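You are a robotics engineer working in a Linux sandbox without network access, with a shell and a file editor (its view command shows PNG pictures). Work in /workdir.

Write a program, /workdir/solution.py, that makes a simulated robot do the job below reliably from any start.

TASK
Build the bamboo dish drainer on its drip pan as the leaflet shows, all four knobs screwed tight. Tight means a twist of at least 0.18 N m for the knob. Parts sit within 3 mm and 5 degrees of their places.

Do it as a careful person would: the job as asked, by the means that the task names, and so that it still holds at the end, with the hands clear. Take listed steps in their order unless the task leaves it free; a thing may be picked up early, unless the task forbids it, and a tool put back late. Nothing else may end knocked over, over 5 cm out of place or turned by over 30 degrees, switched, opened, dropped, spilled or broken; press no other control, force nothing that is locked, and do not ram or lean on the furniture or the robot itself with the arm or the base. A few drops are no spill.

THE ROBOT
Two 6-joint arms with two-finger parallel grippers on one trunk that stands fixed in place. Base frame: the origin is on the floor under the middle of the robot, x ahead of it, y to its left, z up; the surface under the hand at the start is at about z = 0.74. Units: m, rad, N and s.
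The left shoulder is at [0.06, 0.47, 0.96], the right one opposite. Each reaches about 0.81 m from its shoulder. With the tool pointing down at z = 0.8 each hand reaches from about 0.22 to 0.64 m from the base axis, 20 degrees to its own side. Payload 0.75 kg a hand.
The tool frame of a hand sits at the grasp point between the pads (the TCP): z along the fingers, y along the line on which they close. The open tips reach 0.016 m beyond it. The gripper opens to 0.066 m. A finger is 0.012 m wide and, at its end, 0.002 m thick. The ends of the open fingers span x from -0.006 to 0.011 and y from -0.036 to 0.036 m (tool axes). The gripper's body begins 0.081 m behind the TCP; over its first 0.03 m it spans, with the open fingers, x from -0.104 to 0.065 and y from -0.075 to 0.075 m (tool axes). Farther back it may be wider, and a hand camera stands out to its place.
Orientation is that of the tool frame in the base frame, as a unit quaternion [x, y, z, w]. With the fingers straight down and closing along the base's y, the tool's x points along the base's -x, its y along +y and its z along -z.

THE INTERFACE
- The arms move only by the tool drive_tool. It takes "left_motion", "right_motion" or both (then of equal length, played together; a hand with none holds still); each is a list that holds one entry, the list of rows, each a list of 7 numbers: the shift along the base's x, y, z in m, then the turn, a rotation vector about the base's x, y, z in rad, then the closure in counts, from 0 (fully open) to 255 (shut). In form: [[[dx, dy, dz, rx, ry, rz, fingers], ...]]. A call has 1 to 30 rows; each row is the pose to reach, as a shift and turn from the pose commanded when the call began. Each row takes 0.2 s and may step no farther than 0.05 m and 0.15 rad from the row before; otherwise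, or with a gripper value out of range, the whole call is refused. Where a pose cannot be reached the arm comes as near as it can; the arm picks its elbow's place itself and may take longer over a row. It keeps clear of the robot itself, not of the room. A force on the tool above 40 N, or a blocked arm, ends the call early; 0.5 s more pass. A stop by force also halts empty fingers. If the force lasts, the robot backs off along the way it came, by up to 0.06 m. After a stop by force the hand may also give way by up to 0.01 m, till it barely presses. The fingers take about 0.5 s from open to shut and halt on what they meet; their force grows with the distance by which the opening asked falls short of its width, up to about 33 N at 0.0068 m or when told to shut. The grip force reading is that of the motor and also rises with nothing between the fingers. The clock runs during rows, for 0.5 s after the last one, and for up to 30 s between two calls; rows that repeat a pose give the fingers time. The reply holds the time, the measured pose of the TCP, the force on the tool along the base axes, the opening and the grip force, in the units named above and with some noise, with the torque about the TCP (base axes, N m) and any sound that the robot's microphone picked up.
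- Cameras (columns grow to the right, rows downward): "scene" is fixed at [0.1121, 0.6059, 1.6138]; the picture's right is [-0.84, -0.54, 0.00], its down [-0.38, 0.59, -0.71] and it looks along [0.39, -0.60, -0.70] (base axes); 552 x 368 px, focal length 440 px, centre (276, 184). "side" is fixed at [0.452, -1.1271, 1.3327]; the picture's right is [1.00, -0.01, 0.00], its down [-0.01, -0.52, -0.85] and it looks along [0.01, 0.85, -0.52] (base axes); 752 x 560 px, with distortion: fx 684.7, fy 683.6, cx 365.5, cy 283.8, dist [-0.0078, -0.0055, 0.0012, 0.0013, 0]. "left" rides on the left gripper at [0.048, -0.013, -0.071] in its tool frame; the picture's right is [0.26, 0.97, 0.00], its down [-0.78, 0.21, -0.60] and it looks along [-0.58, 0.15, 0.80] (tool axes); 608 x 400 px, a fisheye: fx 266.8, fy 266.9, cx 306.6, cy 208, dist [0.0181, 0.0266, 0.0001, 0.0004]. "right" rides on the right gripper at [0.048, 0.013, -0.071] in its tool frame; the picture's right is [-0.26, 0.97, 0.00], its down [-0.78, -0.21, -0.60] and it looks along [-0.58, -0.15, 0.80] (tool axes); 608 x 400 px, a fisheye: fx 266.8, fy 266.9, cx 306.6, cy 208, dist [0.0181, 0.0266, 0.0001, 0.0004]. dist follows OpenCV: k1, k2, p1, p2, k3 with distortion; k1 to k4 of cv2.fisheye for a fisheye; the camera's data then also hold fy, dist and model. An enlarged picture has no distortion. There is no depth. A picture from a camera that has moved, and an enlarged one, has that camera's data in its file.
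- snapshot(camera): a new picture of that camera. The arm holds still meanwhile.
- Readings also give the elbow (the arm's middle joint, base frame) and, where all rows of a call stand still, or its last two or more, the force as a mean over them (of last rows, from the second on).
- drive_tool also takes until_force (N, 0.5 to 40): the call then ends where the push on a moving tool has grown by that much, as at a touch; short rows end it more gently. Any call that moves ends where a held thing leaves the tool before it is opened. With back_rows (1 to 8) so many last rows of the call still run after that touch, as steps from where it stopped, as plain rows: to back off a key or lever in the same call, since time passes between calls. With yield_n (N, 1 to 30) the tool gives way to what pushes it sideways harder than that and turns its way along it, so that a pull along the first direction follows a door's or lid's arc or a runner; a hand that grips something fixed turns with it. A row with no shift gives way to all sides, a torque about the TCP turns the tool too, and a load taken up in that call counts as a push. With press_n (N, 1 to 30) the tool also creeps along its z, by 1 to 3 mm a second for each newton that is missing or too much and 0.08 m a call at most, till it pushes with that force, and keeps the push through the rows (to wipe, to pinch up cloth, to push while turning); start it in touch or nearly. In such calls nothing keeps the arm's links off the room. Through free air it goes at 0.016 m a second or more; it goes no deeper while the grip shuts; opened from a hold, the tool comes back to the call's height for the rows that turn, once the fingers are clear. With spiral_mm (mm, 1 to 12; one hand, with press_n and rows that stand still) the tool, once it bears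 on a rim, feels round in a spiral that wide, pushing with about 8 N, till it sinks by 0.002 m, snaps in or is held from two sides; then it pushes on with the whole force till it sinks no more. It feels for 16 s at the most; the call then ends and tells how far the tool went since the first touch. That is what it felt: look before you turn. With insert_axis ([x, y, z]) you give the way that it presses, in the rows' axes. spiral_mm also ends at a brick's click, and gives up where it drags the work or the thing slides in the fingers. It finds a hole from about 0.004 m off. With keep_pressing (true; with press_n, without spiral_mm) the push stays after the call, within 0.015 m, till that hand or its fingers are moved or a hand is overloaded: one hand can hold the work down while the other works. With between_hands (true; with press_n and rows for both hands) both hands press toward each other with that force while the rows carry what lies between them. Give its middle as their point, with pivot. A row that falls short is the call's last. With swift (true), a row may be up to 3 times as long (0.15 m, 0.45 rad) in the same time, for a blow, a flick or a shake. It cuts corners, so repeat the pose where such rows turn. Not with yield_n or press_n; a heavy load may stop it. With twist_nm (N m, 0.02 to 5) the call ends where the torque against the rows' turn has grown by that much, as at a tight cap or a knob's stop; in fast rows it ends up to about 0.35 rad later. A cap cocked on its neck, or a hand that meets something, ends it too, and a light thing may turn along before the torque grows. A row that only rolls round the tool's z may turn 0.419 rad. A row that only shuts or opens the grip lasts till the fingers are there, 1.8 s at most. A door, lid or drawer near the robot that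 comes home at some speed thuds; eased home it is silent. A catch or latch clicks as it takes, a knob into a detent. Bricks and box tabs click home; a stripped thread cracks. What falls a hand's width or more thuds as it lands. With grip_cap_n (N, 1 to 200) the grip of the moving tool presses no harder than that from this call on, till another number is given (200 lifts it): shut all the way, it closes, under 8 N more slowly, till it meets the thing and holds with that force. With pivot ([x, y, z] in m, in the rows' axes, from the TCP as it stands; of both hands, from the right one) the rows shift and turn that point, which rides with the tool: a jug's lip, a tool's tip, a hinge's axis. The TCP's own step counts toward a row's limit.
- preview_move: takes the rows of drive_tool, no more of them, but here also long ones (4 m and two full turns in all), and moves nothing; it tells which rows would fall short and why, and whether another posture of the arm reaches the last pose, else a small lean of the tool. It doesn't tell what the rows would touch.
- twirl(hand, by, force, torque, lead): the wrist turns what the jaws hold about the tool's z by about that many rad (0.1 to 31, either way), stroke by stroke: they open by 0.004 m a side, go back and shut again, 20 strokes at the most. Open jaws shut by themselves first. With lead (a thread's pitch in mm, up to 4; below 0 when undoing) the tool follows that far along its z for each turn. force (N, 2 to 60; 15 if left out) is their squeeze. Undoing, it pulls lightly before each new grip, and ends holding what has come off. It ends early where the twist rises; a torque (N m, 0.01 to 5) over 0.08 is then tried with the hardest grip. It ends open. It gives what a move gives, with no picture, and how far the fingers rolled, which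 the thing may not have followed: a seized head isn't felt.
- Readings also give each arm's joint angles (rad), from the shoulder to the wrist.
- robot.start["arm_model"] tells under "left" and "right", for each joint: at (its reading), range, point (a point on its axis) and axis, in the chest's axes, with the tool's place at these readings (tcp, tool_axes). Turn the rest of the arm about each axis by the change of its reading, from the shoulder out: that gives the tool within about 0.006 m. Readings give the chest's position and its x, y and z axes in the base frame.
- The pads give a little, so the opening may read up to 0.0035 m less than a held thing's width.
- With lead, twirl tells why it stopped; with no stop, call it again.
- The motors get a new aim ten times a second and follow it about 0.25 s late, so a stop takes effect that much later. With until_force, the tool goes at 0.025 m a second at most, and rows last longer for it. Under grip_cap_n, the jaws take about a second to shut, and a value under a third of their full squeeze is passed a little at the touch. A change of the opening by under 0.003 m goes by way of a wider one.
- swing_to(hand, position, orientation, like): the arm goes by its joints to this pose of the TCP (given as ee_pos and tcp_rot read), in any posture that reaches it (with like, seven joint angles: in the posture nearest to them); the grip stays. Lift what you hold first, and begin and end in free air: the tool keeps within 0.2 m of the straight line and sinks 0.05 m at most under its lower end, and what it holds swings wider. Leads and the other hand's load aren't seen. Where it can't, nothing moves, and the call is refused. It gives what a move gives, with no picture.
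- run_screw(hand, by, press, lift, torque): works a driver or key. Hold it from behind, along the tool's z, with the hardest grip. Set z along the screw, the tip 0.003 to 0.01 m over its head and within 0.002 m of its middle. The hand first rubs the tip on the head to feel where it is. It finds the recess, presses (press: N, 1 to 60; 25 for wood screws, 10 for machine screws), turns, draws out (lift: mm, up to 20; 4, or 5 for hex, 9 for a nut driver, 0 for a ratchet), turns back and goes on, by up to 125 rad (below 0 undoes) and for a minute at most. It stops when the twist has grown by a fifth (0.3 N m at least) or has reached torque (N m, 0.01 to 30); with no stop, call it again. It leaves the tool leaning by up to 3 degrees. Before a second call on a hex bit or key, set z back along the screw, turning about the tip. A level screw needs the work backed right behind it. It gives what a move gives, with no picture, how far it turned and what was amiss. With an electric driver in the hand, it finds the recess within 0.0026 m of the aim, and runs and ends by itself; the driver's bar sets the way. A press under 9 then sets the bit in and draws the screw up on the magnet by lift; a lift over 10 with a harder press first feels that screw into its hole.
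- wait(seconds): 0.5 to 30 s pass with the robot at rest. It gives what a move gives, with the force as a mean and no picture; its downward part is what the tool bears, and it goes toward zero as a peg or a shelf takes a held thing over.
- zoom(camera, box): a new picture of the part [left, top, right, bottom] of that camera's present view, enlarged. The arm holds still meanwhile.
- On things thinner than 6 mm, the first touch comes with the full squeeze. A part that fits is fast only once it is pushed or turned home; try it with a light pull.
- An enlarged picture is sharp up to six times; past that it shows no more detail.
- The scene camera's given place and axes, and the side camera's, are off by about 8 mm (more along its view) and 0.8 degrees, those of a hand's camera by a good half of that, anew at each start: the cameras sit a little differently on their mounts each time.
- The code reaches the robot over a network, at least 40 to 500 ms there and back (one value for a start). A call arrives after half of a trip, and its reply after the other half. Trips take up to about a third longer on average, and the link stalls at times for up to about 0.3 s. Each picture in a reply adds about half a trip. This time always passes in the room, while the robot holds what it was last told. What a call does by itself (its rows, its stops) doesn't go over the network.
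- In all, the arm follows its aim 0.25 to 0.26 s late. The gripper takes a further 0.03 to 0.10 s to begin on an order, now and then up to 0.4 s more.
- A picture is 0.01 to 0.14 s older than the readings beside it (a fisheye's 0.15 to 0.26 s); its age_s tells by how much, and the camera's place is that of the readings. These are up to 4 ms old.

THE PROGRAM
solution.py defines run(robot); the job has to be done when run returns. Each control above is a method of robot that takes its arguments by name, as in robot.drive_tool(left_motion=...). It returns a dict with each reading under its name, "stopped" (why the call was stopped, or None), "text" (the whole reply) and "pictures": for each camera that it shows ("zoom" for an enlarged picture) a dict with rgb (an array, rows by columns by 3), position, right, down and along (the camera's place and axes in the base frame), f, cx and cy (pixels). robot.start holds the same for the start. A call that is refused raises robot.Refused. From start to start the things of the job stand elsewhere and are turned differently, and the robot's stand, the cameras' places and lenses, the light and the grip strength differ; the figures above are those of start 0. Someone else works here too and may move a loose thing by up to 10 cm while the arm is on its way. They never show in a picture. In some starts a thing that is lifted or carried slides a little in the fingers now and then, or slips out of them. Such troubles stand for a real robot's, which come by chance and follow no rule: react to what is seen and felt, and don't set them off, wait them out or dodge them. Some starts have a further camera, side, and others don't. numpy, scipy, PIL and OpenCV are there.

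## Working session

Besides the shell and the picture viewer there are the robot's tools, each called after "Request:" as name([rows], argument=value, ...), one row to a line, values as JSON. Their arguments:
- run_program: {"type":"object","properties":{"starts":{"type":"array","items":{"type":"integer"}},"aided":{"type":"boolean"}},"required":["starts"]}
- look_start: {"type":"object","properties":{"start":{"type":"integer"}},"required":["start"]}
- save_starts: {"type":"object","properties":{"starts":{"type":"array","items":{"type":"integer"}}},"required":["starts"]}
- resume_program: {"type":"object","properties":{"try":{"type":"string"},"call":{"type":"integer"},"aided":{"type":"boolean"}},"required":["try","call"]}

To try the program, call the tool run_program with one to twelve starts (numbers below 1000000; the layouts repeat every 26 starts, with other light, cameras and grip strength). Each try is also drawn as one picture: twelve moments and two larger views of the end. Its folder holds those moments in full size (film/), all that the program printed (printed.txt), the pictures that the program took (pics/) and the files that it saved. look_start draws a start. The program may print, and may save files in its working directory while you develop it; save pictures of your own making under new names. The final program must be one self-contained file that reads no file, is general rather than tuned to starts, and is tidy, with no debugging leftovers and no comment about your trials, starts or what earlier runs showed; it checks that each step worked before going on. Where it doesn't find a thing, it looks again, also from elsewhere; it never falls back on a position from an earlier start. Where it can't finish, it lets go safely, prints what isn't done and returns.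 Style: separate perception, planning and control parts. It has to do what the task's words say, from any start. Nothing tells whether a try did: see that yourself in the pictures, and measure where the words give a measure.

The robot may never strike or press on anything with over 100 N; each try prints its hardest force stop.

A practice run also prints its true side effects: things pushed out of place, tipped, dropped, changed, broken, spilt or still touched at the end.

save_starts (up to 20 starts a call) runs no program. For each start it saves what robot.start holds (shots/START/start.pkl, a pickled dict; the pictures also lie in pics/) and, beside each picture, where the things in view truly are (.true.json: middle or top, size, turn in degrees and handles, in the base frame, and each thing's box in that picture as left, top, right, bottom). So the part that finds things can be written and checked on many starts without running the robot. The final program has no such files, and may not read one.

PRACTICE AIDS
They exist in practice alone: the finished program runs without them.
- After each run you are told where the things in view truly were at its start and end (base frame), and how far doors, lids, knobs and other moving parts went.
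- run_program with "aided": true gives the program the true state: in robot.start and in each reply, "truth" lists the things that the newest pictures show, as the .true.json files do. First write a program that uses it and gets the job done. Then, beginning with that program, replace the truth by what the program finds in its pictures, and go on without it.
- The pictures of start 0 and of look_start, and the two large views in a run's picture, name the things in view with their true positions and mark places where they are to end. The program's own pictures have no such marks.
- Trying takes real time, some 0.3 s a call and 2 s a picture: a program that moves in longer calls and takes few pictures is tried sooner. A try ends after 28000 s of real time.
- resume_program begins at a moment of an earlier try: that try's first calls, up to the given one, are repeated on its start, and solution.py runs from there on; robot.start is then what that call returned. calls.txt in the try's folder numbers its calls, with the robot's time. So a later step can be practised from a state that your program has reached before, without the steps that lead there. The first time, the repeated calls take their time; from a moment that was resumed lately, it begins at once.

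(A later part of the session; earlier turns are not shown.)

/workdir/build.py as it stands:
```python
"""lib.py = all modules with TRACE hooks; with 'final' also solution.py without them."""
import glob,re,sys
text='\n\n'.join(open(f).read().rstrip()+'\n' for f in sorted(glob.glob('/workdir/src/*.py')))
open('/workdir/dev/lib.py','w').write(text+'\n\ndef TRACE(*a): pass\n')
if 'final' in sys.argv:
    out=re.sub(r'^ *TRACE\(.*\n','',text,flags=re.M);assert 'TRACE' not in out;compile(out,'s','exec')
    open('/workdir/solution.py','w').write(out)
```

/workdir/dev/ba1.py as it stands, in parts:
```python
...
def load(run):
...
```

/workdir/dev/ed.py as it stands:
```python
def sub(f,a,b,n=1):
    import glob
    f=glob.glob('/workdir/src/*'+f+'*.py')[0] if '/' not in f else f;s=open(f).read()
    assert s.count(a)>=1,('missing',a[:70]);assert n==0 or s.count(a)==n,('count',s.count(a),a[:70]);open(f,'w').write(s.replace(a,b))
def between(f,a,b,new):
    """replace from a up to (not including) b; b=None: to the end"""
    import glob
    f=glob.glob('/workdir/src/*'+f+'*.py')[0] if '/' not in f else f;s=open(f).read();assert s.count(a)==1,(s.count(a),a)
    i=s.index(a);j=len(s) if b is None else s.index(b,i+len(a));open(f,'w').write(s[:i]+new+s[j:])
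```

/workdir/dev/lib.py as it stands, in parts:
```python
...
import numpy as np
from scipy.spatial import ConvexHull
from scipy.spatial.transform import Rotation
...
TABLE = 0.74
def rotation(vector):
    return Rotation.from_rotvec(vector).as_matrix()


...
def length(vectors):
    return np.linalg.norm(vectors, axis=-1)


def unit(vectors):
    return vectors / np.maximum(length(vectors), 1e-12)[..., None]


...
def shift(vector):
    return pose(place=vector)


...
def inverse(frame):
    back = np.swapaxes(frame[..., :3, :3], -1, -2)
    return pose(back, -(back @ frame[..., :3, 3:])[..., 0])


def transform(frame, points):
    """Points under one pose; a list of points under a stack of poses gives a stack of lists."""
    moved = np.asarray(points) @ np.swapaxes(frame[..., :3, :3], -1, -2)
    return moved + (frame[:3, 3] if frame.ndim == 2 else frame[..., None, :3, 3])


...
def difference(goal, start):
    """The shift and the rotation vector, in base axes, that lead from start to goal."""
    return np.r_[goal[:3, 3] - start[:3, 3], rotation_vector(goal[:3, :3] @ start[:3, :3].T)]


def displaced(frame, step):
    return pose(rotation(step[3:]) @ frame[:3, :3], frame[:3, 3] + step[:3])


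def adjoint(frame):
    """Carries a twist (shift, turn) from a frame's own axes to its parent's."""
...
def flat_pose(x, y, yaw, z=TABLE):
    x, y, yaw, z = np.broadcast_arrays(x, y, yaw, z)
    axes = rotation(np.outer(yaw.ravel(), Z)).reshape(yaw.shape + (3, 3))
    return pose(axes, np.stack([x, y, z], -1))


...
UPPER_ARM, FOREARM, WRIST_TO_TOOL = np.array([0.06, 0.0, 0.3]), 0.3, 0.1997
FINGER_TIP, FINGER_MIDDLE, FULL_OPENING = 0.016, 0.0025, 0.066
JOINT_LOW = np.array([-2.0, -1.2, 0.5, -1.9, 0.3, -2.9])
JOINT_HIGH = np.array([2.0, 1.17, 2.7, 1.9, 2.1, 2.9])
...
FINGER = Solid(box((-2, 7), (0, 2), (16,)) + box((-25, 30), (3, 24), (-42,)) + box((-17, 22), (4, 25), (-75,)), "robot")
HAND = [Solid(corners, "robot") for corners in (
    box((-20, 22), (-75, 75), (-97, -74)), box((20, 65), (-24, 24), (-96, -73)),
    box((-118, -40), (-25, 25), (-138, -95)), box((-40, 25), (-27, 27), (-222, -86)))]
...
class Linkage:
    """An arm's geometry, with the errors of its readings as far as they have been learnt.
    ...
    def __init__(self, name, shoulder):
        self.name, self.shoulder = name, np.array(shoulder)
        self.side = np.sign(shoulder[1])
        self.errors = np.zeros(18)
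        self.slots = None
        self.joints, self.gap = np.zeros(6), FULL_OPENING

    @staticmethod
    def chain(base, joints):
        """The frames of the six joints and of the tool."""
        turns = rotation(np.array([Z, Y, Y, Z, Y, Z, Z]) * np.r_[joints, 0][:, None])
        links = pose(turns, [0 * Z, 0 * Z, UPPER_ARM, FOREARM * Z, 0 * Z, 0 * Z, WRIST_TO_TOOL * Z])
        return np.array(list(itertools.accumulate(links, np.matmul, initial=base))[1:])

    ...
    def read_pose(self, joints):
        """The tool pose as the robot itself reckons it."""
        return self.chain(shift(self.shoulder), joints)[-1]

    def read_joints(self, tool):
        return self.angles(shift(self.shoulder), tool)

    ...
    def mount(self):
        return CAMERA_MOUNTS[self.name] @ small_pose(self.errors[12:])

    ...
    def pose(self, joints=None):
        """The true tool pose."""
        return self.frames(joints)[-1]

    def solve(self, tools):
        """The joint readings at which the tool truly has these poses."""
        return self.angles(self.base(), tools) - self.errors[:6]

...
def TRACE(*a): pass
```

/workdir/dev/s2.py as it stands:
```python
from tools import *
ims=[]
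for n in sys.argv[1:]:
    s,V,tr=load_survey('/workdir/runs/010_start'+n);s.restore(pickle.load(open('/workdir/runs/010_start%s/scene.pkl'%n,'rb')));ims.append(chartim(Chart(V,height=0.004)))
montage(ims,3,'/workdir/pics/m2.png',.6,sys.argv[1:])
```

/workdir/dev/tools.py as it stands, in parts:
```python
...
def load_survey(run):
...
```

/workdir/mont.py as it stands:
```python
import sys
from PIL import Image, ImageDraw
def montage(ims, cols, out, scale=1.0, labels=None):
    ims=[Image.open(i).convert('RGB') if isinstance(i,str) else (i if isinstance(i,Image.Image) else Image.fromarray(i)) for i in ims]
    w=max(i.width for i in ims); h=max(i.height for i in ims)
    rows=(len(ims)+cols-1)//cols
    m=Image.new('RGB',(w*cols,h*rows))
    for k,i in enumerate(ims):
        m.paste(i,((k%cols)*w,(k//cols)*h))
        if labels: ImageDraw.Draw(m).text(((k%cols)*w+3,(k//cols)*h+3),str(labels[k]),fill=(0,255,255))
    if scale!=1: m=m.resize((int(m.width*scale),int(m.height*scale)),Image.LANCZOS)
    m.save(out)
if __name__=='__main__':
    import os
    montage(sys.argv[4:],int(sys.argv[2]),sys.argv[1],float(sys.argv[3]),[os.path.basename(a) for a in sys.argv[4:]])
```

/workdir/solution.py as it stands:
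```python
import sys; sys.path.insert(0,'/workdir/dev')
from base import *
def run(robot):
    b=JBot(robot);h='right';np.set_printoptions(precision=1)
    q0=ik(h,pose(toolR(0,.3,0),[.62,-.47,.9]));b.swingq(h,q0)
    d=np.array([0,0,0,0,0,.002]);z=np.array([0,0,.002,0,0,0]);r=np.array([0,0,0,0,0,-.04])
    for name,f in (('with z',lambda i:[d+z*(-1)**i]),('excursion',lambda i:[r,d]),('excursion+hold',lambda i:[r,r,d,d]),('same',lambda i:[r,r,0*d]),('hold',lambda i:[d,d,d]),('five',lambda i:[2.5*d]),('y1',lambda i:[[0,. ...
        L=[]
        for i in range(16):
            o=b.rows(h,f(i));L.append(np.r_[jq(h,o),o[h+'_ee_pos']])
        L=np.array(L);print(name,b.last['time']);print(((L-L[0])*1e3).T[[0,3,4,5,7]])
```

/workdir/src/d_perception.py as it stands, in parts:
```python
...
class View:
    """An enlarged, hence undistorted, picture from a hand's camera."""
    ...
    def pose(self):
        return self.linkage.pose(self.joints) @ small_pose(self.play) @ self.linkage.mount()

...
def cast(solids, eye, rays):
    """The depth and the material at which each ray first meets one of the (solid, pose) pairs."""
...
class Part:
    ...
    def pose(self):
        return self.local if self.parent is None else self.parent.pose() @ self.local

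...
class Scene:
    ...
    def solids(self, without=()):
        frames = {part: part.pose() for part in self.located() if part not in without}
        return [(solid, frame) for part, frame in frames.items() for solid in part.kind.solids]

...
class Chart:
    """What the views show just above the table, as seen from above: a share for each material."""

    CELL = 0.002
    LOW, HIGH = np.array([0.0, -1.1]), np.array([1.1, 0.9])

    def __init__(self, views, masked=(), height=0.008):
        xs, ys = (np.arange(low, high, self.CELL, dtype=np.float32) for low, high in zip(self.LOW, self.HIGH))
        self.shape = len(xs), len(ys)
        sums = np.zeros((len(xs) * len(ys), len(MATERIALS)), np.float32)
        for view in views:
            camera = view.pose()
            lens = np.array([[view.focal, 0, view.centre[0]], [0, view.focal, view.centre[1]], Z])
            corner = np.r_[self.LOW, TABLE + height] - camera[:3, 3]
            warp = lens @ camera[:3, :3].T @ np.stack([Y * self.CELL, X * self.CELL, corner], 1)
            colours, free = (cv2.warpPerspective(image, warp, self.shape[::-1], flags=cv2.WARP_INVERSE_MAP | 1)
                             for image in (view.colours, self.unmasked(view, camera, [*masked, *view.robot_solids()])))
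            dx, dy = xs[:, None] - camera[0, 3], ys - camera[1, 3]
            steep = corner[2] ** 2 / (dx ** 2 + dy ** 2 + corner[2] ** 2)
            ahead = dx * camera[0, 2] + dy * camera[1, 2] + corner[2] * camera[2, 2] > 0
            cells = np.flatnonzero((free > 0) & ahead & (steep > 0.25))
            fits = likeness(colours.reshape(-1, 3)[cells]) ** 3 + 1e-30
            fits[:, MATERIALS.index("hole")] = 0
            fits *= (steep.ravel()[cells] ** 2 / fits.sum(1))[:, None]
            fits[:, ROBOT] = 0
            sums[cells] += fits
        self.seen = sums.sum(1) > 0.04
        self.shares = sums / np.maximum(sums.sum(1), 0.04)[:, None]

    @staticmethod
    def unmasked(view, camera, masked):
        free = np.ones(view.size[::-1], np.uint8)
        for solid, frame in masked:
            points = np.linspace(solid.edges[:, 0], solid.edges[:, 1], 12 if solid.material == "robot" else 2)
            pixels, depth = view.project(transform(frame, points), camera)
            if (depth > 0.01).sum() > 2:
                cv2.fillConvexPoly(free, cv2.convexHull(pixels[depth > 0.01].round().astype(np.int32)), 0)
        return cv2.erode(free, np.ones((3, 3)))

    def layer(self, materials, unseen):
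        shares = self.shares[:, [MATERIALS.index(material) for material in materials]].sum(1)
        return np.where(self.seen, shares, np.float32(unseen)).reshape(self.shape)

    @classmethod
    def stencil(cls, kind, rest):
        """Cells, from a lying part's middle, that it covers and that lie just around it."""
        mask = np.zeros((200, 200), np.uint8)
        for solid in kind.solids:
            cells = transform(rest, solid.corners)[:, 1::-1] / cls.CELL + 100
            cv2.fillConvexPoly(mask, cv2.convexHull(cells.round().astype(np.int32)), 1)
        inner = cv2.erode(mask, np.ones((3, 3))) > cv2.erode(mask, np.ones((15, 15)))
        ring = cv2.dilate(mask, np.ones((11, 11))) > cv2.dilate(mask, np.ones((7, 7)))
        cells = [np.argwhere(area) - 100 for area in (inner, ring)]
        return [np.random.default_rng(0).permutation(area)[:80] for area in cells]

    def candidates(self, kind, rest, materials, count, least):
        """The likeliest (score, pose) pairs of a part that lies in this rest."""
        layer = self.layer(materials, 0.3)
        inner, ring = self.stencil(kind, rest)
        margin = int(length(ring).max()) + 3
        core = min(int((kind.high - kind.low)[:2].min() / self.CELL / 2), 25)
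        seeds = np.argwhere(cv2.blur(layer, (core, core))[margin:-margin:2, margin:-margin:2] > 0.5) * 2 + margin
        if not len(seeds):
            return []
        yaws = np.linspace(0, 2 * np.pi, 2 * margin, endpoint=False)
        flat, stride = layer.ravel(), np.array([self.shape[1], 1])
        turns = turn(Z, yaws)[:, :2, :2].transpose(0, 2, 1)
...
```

```bash
cd /workdir
cat > src/e_space.py <<'E'
# ======================================================================================
# Planning: room to move
# ======================================================================================

def cloud(solids, spacing):
    """Points spread over solids, about so far apart."""
    lines = [np.linspace(a, b, int(length(a - b) / spacing) + 2) for solid in solids for a, b in (
        solid.edges if len(solid.corners) > 12 else itertools.combinations(solid.corners, 2))]
    points = np.vstack([solid.corners for solid in solids] + lines)
    return points[np.unique((points / spacing).round(), axis=0, return_index=True)[1]]


FINGER_CLOUD, HAND_CLOUD = cloud([FINGER], 0.007), cloud(HAND, 0.018)


def hand_cloud(gap):
    finger = FINGER_CLOUD + Y * gap / 2
    return np.vstack([finger, finger * (1, -1, 1), HAND_CLOUD])


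class Relief:
    """The height of the table and of what stands on it, with a narrow and with a wide margin."""

    def __init__(self, solids):
        heights = np.full(Chart.SHAPE, TABLE, np.float32)
        for solid, frame in solids:
            rows, columns = Chart.cells_under(transform(frame, solid.corners))
            normals = solid.planes[:, :3] @ frame[:3, :3].T
            roofs = np.c_[normals, solid.planes[:, 3] - normals @ frame[:3, 3]][normals[:, 2] > 0.2]
            places = Chart.LOW + np.c_[rows, columns] * Chart.CELL
            tops = (-(places @ roofs[:, :2].T + roofs[:, 3]) / roofs[:, 2]).min(1)
            heights[rows, columns] = np.maximum(heights[rows, columns], tops)
        self.layers = np.stack([cv2.dilate(heights, np.ones((3, 3))), cv2.dilate(heights, np.ones((11, 11))) + 0.006])

    def clearance(self, points, wide):
        """How high the lowest of the points is above the relief; wide tells which margin holds for each."""
        return (points[..., 2] - self.layers[(wide, *Chart.cells(points))]).min(-1)


def forearm(linkage, joints):
    frames = linkage.frames(joints)
    return np.linspace(frames[..., 2, :3, 3], frames[..., 3, :3, 3], 10, axis=-2)


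class Space:
    """Tells where an arm has room: above the relief and away from the other arm."""

    def __init__(self, linkage, relief, other=None, load=None):
        self.linkage, self.relief = linkage, relief
        self.load = np.zeros((0, 3)) if load is None else transform(load.local, cloud(load.kind.solids, 0.008))
        self.other_hand = self.other_forearm = None
        if other is not None:
            self.other_hand = KDTree(transform(other.pose(), np.vstack([hand_cloud(other.gap), other.load])))
            self.other_forearm = KDTree(forearm(other, other.joints))

    def clearance(self, tools, gap):
        """The clearance of the hand at work, when its fingers may come close to things."""
        points = hand_cloud(gap)
        return self.relief.clearance(transform(tools, points), (points[:, 2] < -0.06).astype(int))

    def clears_things(self, postures):
        points = np.vstack([hand_cloud(self.linkage.gap), self.load])
        return self.relief.clearance(transform(self.linkage.pose(postures), points), 1)

    def clears_other_arm(self, postures, margin=0.03):
        if self.other_hand is None:
            return True
        hand = transform(self.linkage.pose(postures), np.vstack([hand_cloud(self.linkage.gap), self.load])[::3])
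        bodies = (hand, 0.0), (forearm(self.linkage, postures), 0.045)
        return all(np.isinf(tree.query(points, distance_upper_bound=margin + radius + girth)[0]).all()
                   for points, radius in bodies for tree, girth in ((self.other_hand, 0.0), (self.other_forearm, 0.045)))

    def path(self, goal):
        """The lowest clear path of postures from where the arm is to the goal, or None."""
        start = self.linkage.joints
        ends = self.clears_things(np.array([start, goal]))
        for rise in sorted(itertools.product((0, 0.08, 0.18, 0.32, 0.5), repeat=2), key=sum):
            corners = [start] + [np.clip(joints + angle * np.array([0, -1, 0, 0, 0.7, 0]), JOINT_LOW, JOINT_HIGH)
                                 for joints, angle in zip((start, goal), rise) if angle] + [goal]
            path = np.vstack([np.linspace(a, b, int((abs(a - b) / (0.03, 0.03, 0.04, 0.08, 0.08, 0.1)).max()) + 2)[1:]
                              for a, b in itertools.pairwise(corners)])
            places = self.linkage.pose(np.vstack([start, path]))[:, :3, 3]
            wanted = np.minimum(ends[0] + length(places[1:] - places[0]) / 3, ends[1] + length(places[1:] - places[-1]) / 3)
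            if (self.clears_things(path) > np.minimum(wanted - 0.002, 0.02)).all() and self.clears_other_arm(path, 0.02):
                return path
        return None


# ======================================================================================
# Planning: where to look from
# ======================================================================================

LENS_FOCAL, LENS_CENTRE, LENS_SIZE = 270.0, np.array([305.0, 204.0]), np.array([608, 400])


def lens_pixels(cameras, points):
    """Roughly where points show in a hand camera's fisheye picture."""
    local = transform(inverse(cameras), points)
    angles = np.arctan2(length(local[..., :2]), local[..., 2])
    return LENS_CENTRE + LENS_FOCAL * angles[..., None] * unit(local[..., :2])


def outlooks(linkage, count=20000):
    """A stock of postures in which the hand is over the table."""
    postures = np.random.default_rng(0).uniform((-0.6, -0.7, 0.55, -1.5, 0.35, -2.8), (1.35, 1.1, 2.4, 1.5, 2.0, 2.8), (count, 6))
    postures[:, 0] *= -linkage.side
    tools = linkage.pose(postures)
    return postures[(abs(tools[:, 2, 3] - TABLE - 0.24) < 0.16) & (tools[:, 0, 3] > 0.24) & (tools[:, 2, 2] < -0.1)]


def visible(linkage, postures, points, solids):
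    """The camera's places in these postures, and which of the points it sees from each."""
    tools = linkage.pose(postures)
    cameras = tools @ linkage.mount()
    eyes, lens = cameras[:, :3, 3], linkage.mount()[:3, 3]
    shown = length((lens_pixels(cameras, points) - LENS_CENTRE) / (240, 175)) < 1
    fingers = [(solid, inverse(linkage.pose()) @ frame) for solid, frame in linkage.solids(None, linkage.gap, True)]
    shown[shown] = cast(fingers, lens, transform(inverse(tools), points)[shown] - lens)[0] > 1
    for point, column in zip(points, shown.T):
        column[column.copy()] = cast(solids, point, eyes[column] - point)[0] > 1
    return eyes, shown


def viewpoints(space, postures, points, solids, earlier=()):
    """Clear postures, best first, for locating the points, given the camera places of earlier looks."""
    def information(eyes):
        rays = points - np.reshape(eyes, (-1, 1, 3))
        across = np.eye(3) - unit(rays)[..., None] * unit(rays)[..., None, :]
        return across / np.maximum(length(rays), 0.17)[..., None, None] ** 2

    linkage = space.linkage
    postures = np.vstack([linkage.joints, postures])
    eyes, shown = visible(linkage, postures, points, solids)
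    shown &= unit(eyes[:, None] - points)[..., 2] > 0.35
    total = information(eyes) * shown[..., None, None] + information(earlier).sum(0) + 1.5 * np.eye(3)
    doubt = np.sqrt(np.diagonal(np.linalg.inv(total), axis1=2, axis2=3) @ (1, 1, 0.5)).mean(1)
    cost = np.log(doubt) + 0.04 * abs(postures - linkage.joints).max(1)
    for index in np.argsort(cost)[:300]:
        posture = postures[index:index + 1]
        if shown[index].any() and space.clears_things(posture)[0] > 0.03 and space.clears_other_arm(posture, 0.04):
            yield postures[index]
E
cat > src/g_control.py <<'E'
# ======================================================================================
# Control
# ======================================================================================

class Setback(Exception):
    """A step went wrong in a way that a new look and a new attempt may mend."""


class Arm:
    """Moves one arm to true poses, allowing for its sag and for the friction in its joints.

    A joint stays put until its aim is LAG beyond where it would come to rest without friction.
    """

    COMPLIANCE = np.array([10, 2.45, 2.4, 13, 8, 45]) * 1e-3
    LAG = np.array([2.5, 11, 6, 3, 3, 2]) * 1e-3
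    MASSES = ((1, UPPER_ARM / 2, 0.8), (2, FOREARM * Z / 2, 0.73), (6, np.array([-0.015, 0, -0.11]), 0.8))

    def __init__(self, rig, linkage):
        self.rig, self.linkage, self.name = rig, linkage, linkage.name
        self.slack = np.zeros(6)
        self.closure = 0
        self.force = np.zeros(3)

    def take_readings(self, reply):
        tool = pose(Rotation.from_quat(reply[self.name + "_tcp_rot"]).as_matrix(), reply[self.name + "_ee_pos"])
        joints = self.linkage.read_joints(tool)
        self.slack = np.clip(self.slack + self.linkage.joints - joints, -self.LAG, self.LAG)
        self.linkage.joints, self.linkage.gap = joints, reply[self.name + "_finger_gap"]
        self.force = np.array(reply[self.name + "_force"])

    def sag(self, joints):
        frames = self.linkage.frames(joints)
        torques = np.zeros(6)
        for link, centre, mass in self.MASSES:
            moments = np.cross(transform(frames[link], centre) - frames[:6, :3, 3], -9.81 * mass * Z)
            torques += (moments * Linkage.axes(frames)).sum(1) * (np.arange(6) <= link)
        return self.COMPLIANCE * torques

    def aim(self):
        """The joint angles that the motors are aiming at, as far as the readings tell."""
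        return self.linkage.joints - self.sag(self.linkage.joints) + self.slack

    def drive(self, aims, pace=1.0, **options):
        """Sends the motors' aim through these joint angles, in rows as long as the pace allows."""
        def span(a, b):
            step = difference(a, b)
            return max(length(step[:3]) / 0.045, length(step[3:]) / 0.14)

        aim, before = self.aim(), self.linkage.joints
        corners = [self.linkage.read_pose(joints) for joints in (aim, *aims)]
        marks = np.cumsum([0] + [span(a, b) + 1e-6 for a, b in itertools.pairwise(corners)])
        places = np.interp(np.linspace(0, marks[-1], int(marks[-1] / pace) + 2), marks, np.arange(len(marks)))
        tools = [displaced(corners[int(k)], k % 1 * difference(corners[int(k) + 1], corners[int(k)]))
                 for k in places[:-1]] + [corners[-1]]
        for first in range(0, len(tools) - 1, 30):
            reply = self.send([difference(tool, tools[first]) for tool in tools[first + 1:first + 31]], **options)
            if reply["stopped"]:
                self.slack = np.zeros(6)
                raise Setback(f"the {self.name} arm was stopped: {reply['stopped']}")
        moved = self.linkage.joints - before
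        way = np.sign(aims[-1] - (aim, *aims)[-2])
        return way, moved, aims[-1] + self.sag(self.linkage.joints) - self.linkage.joints

    def steer(self, aims, pace=1.0):
        way, moved, slack = self.drive(aims, pace)
        sliding = (len(aims) > 1) | (moved * way > 0.004)
        self.slack = np.where(sliding, way * self.LAG, np.clip(slack, -self.LAG, self.LAG))

    def send(self, steps, **options):
        rows = [[*map(float, step), self.closure] for step in steps]
        return self.rig.call("drive_tool", **{self.name + "_motion": [rows]}, **options)

    def follow(self, path, pace=1.0):
        """Moves the joints along a path of postures."""
        aims, slack = [], self.slack
        for before, joints in itertools.pairwise([self.linkage.joints, *path]):
            slack = np.clip(slack + 6 * (joints - before), -self.LAG, self.LAG)
            aims.append(joints - self.sag(joints) + slack)
        self.drive(aims, pace)
        self.slack = slack
        TRACE("follow", self, path[-1])

    def glide(self, goal, pace=0.5):
        """Moves the tool in a straight line."""
        start = self.linkage.pose()
        step = difference(goal, start)
        count = int(length(step[:3]) / 0.015 + length(step[3:]) / 0.1) + 1
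        self.follow([self.linkage.solve(displaced(start, step * (k + 1) / count)) for k in range(count)], pace)

    def nudge(self, wanted, point, pace=0.25):
        """Moves a point that rides on the tool by a small way. The aim is only shifted, since it turns in coarse steps."""
        linkage = self.linkage
        jacobian = linkage.jacobian(linkage.joints)
        to_joints = np.linalg.inv(jacobian)[:, :3]
        to_point = adjoint(shift(linkage.pose()[:3, 3] - point))[:3] @ jacobian
        step = np.zeros(3)
        for _ in range(40):
            slack = self.slack + to_joints @ step
            step += 0.6 * (wanted - to_point @ (slack - np.clip(slack, -self.LAG, self.LAG)))
        self.steer([linkage.read_joints(shift(step) @ linkage.read_pose(self.aim()))], pace)

    def settle(self, goal, tolerance=0.001):
        for _ in range(5):
            error = difference(goal, self.linkage.pose())
            TRACE("settle", self, error)
            if length(error[3:]) > 0.03:
                self.glide(goal)
            elif length(error[:3] * (1, 1, 0.7)) > tolerance:
                self.nudge(error[:3], goal[:3, 3])
            else:
                return

    def grip(self, gap, **options):
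        self.closure = int(np.clip(255 * (1 - gap / 0.0655), 0, 255))
        self.send([np.zeros(6)], **options)


class Rig:
    """The robot: its two arms and their cameras."""

    def __init__(self, robot):
        self.robot = robot
        start = robot.start
        self.arms = [Arm(self, Linkage(name, np.add(start["chest position"], start["arm_model"][name]["point"][1])))
                     for name in ("right", "left")]
        for arm in self.arms:
            arm.take_readings(start)
            arm.slack = np.zeros(6)

    def other(self, arm):
        return self.arms[arm is self.arms[0]]

    def call(self, control, **arguments):
        try:
            reply = getattr(self.robot, control)(**arguments)
        except self.robot.Refused as refusal:
            raise Setback(f"the robot refused a move: {refusal}") from refusal
        if control != "zoom":
            for arm in self.arms:
                arm.take_readings(reply)
        TRACE("call", control, arguments, reply)
        return reply

    def picture(self, arm, window):
        reply = self.call("zoom", camera=arm.name, box=[int(edge) for edge in window])
        view = View(reply["pictures"]["zoom"], arm.linkage, self.other(arm).linkage)
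        return view
E
cat > /tmp/e.py <<'E'
import sys;sys.path.insert(0,'/workdir/dev')
from ed import *
sub('a_geo',"from scipy.spatial import ConvexHull","from scipy.spatial import ConvexHull, KDTree")
sub('a_geo',"""    return Rotation.from_rotvec(vector).as_matrix()""","""    return Rotation.from_rotvec(np.reshape(vector, (-1, 3))).as_matrix().reshape(np.shape(vector) + (3,))""")
sub('a_geo',"""    axes = rotation(np.outer(yaw.ravel(), Z)).reshape(yaw.shape + (3, 3))
    return pose(axes, np.stack([x, y, z], -1))""","""    return pose(rotation(yaw[..., None] * Z), np.stack([x, y, z], -1))""")
between('c_kin','''        """The frames of the six joints and of the tool."""''','''    @staticmethod
    def axes''','''        """The frames of the six joints and of the tool, for a posture or a stack of them."""
        turns = rotation(np.array([Z, Y, Y, Z, Y, Z]) * joints[..., None])
        links = np.moveaxis(pose(turns, [0 * Z, 0 * Z, UPPER_ARM, FOREARM * Z, 0 * Z, 0 * Z]), -3, 0)
        return np.stack(list(itertools.accumulate([base, *links, shift(WRIST_TO_TOOL * Z)], np.matmul))[1:], -3)

''')
sub('c_kin',"return self.chain(shift(self.shoulder), joints)[-1]","return self.chain(shift(self.shoulder), joints)[..., -1, :, :]")
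sub('c_kin',"return self.frames(joints)[-1]","return self.frames(joints)[..., -1, :, :]")
sub('c_kin',"""        self.joints, self.gap = np.zeros(6), FULL_OPENING
""","""        self.joints, self.gap = np.zeros(6), FULL_OPENING
        self.load = np.zeros((0, 3))
""")
sub('d_per',"""np.array([1.1, 0.9])

""","""np.array([1.1, 0.9])
    SHAPE = tuple(((HIGH - LOW) / CELL).round().astype(int).tolist())

""")
sub('d_per',"""        xs, ys = (np.arange(low, high, self.CELL, dtype=np.float32) for low, high in zip(self.LOW, self.HIGH))
        self.shape = len(xs), len(ys)
""","""        xs, ys = (np.float32(low + self.CELL * np.arange(count)) for low, count in zip(self.LOW, self.SHAPE))
""")
sub('d_per',"self.shape","self.SHAPE",0)
sub('d_per',"""    @staticmethod
    def unmasked(""",'''    @classmethod
    def cells(cls, points):
        """The rows and the columns under these points."""
        return tuple(np.clip(((points[..., k] - cls.LOW[k]) / cls.CELL + 0.5).astype(int), 0, cls.SHAPE[k] - 1)
                     for k in (0, 1))

    @classmethod
    def cells_under(cls, corners):
        """The rows and the columns under the convex hull of these points."""
        rows, columns = cls.cells(corners)
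        mask = np.zeros((np.ptp(rows) + 1, np.ptp(columns) + 1), np.uint8)
        cv2.fillConvexPoly(mask, cv2.convexHull(np.int32(np.c_[columns - columns.min(), rows - rows.min()])), 1)
        return tuple(np.nonzero(mask) + np.array([[rows.min()], [columns.min()]]))

    @staticmethod
    def unmasked(''')
E
python3 /tmp/e.py && python3 build.py && cd dev && python3 s2.py 0 1 2 3 4 5 6 7 8 9 21 22
```

```text
Traceback (most recent call last):
  File "/workdir/dev/s2.py", line 4, in <module>
    s,V,tr=load_survey('/workdir/runs/010_start'+n);s.restore(pickle.load(open('/workdir/runs/010_start%s/scene.pkl'%n,'rb')));ims.append(chartim(Chart(V,height=0.004)))
                                                                                                                                          ~~~~~~~^^^^^^^^^^^^^^^^^^^^^^^
  File "/workdir/dev/tools.py", line 15, in chartim
    return ((c.shares@col)*c.seen[:,None]).reshape(c.shape+(3,)).astype(np.uint8)[::-1,::-1].copy()
                                                   ^^^^^^^
AttributeError: 'Chart' object has no attribute 'shape'. Did you mean: 'shares'?
```

```bash
cd /workdir/dev && sed -i 's/c.shape+/c.SHAPE+/' tools.py && python3 s2.py 0 1 2 3 4 5 6 7 8 9 21 22 && echo ok
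```

```text
ok
```

View /workdir/pics/m2.png

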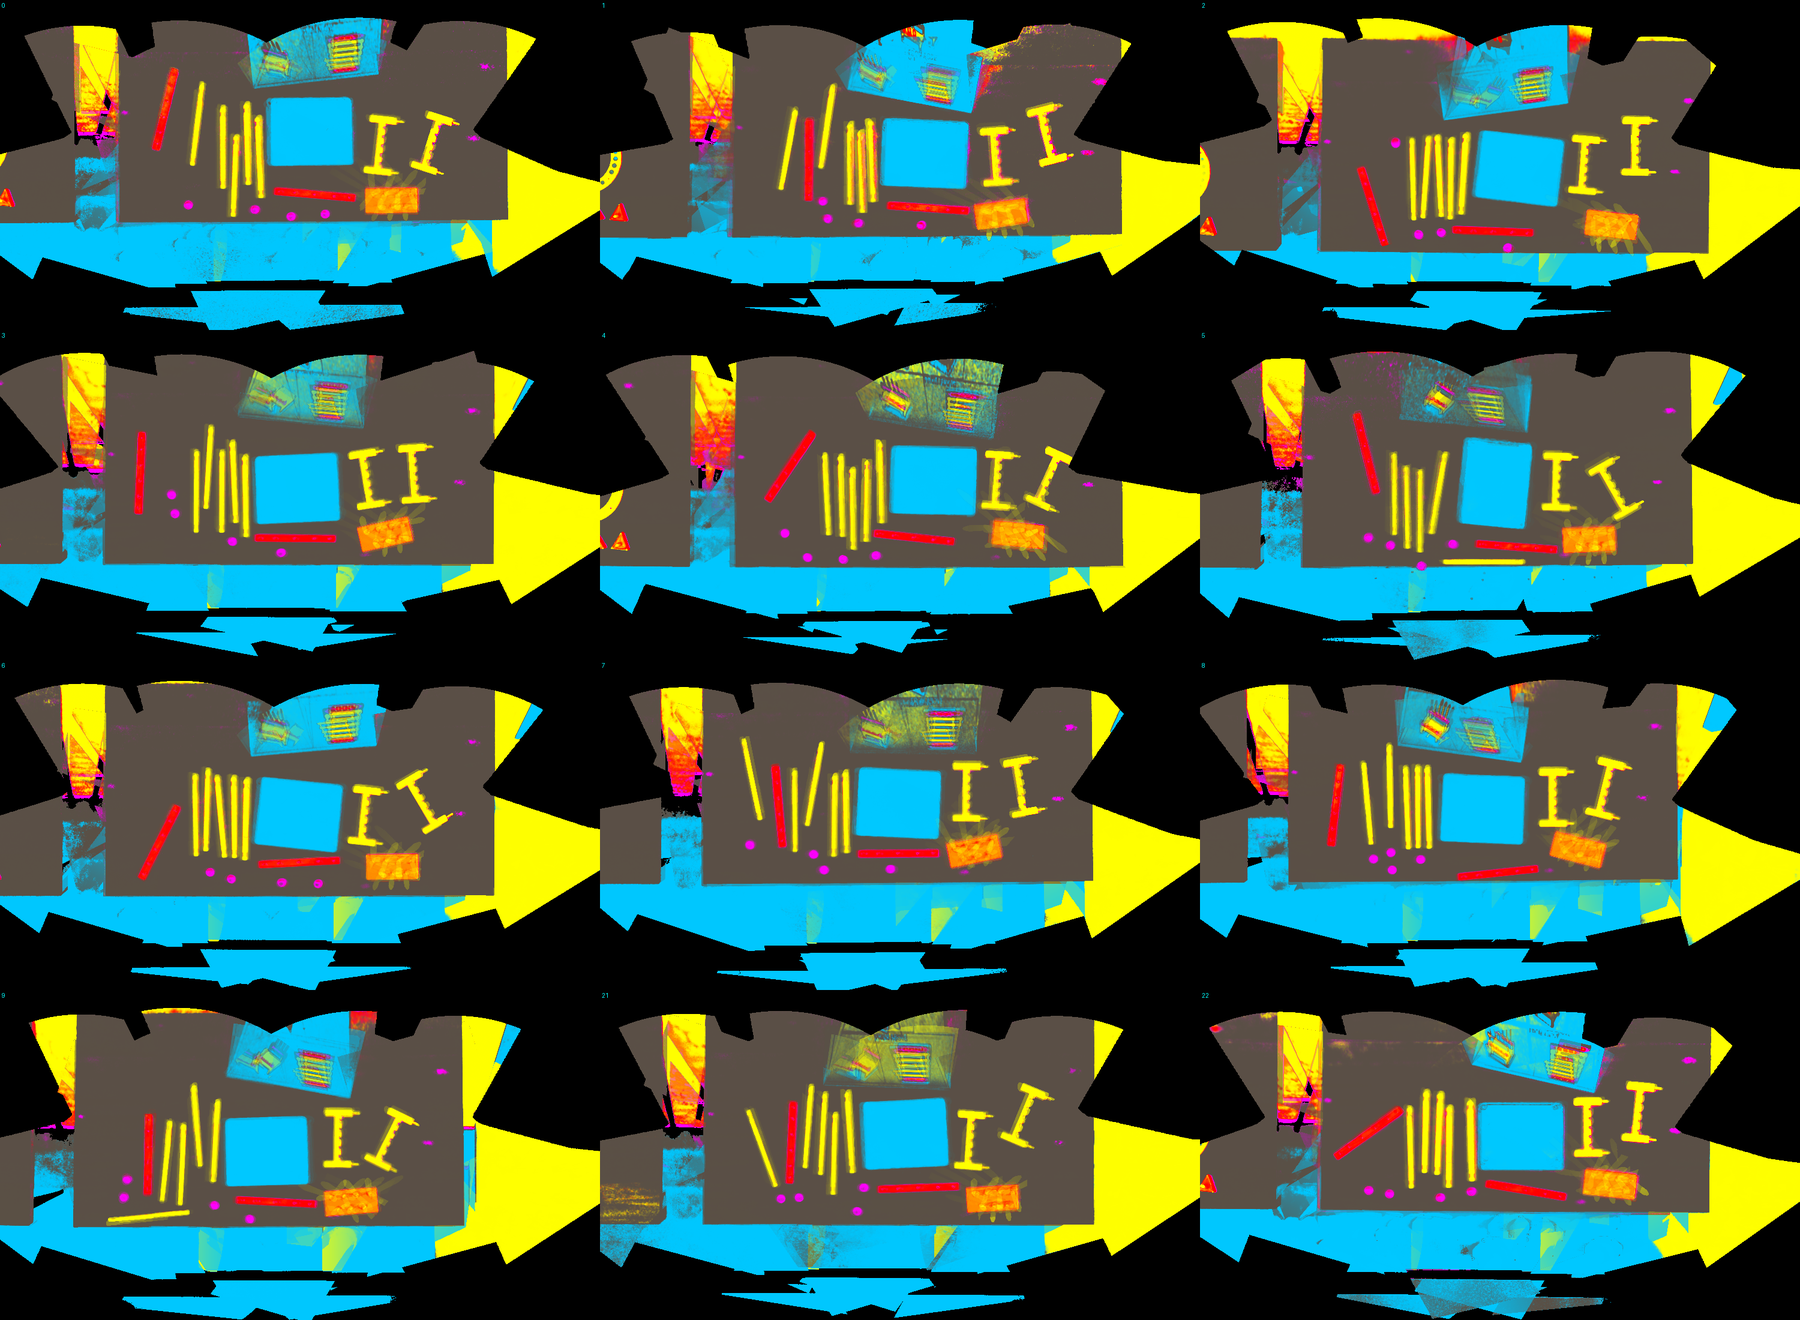

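```bash
cd /workdir/dev && python3 - <<'E'
from tools import *
np.set_printoptions(precision=2)
s,V,tr=load_survey('/workdir/runs/010_start2')
for v in V: print(v.linkage.name,v.joints,v.pose()[:3,3],v.linkage.pose(v.joints)[:3,3])
E
```

```text
right [ 0.34  0.32  1.29  0.2   1.58 -0.  ] [ 0.42 -0.3   1.09] [ 0.46 -0.28  1.02]
right [0.45 0.32 1.51 0.59 1.12 0.71] [ 0.42 -0.18  1.06] [ 0.46 -0.17  0.98]
right [0.75 0.   1.9  0.62 0.81 1.4 ] [ 0.3  -0.12  1.09] [ 0.32 -0.11  1.  ]
right [0.42 0.22 1.97 1.1  0.33 1.45] [ 0.48 -0.22  1.02] [ 0.5  -0.21  0.93]
right [0.06 0.12 1.76 0.18 0.67 2.62] [ 0.55 -0.42  1.08] [ 0.55 -0.42  0.99]
right [-0.64  0.13  1.83  0.72  1.03  1.04] [ 0.45 -0.62  1.06] [ 0.47 -0.63  0.98]
right [-0.53  0.05  1.98  0.35  1.43 -1.21] [ 0.3 -0.6  1. ] [ 0.34 -0.56  0.94]
right [ 0.58 -0.24  2.45 -0.48  0.43 -2.23] [ 0.36 -0.34  1.  ] [ 0.36 -0.32  0.92]
left [-0.33  0.31  1.31 -0.22  1.57 -0.03] [0.42 0.3  1.09] [0.46 0.29 1.02]
left [-0.45  0.31  1.51 -0.6   1.11 -0.72] [0.42 0.18 1.07] [0.46 0.17 0.99]
left [-0.75  0.02  1.88 -0.62  0.82 -1.36] [0.3  0.12 1.09] [0.32 0.11 1.01]
left [-0.43  0.22  1.96 -1.08  0.32 -1.47] [0.48 0.22 1.02] [0.5  0.21 0.93]
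left [-0.06  0.13  1.75 -0.18  0.68 -2.59] [0.55 0.42 1.08] [0.55 0.42 0.99]
left [ 0.64  0.13  1.8  -0.71  1.06 -1.  ] [0.45 0.62 1.07] [0.47 0.63 0.98]
left [ 0.54  0.07  1.97 -0.37  1.44  1.17] [0.3 0.6 1. ] [0.34 0.56 0.94]
left [-0.58 -0.23  2.44  0.49  0.43  2.23] [0.36 0.34 1.  ] [0.36 0.32 0.92]
```

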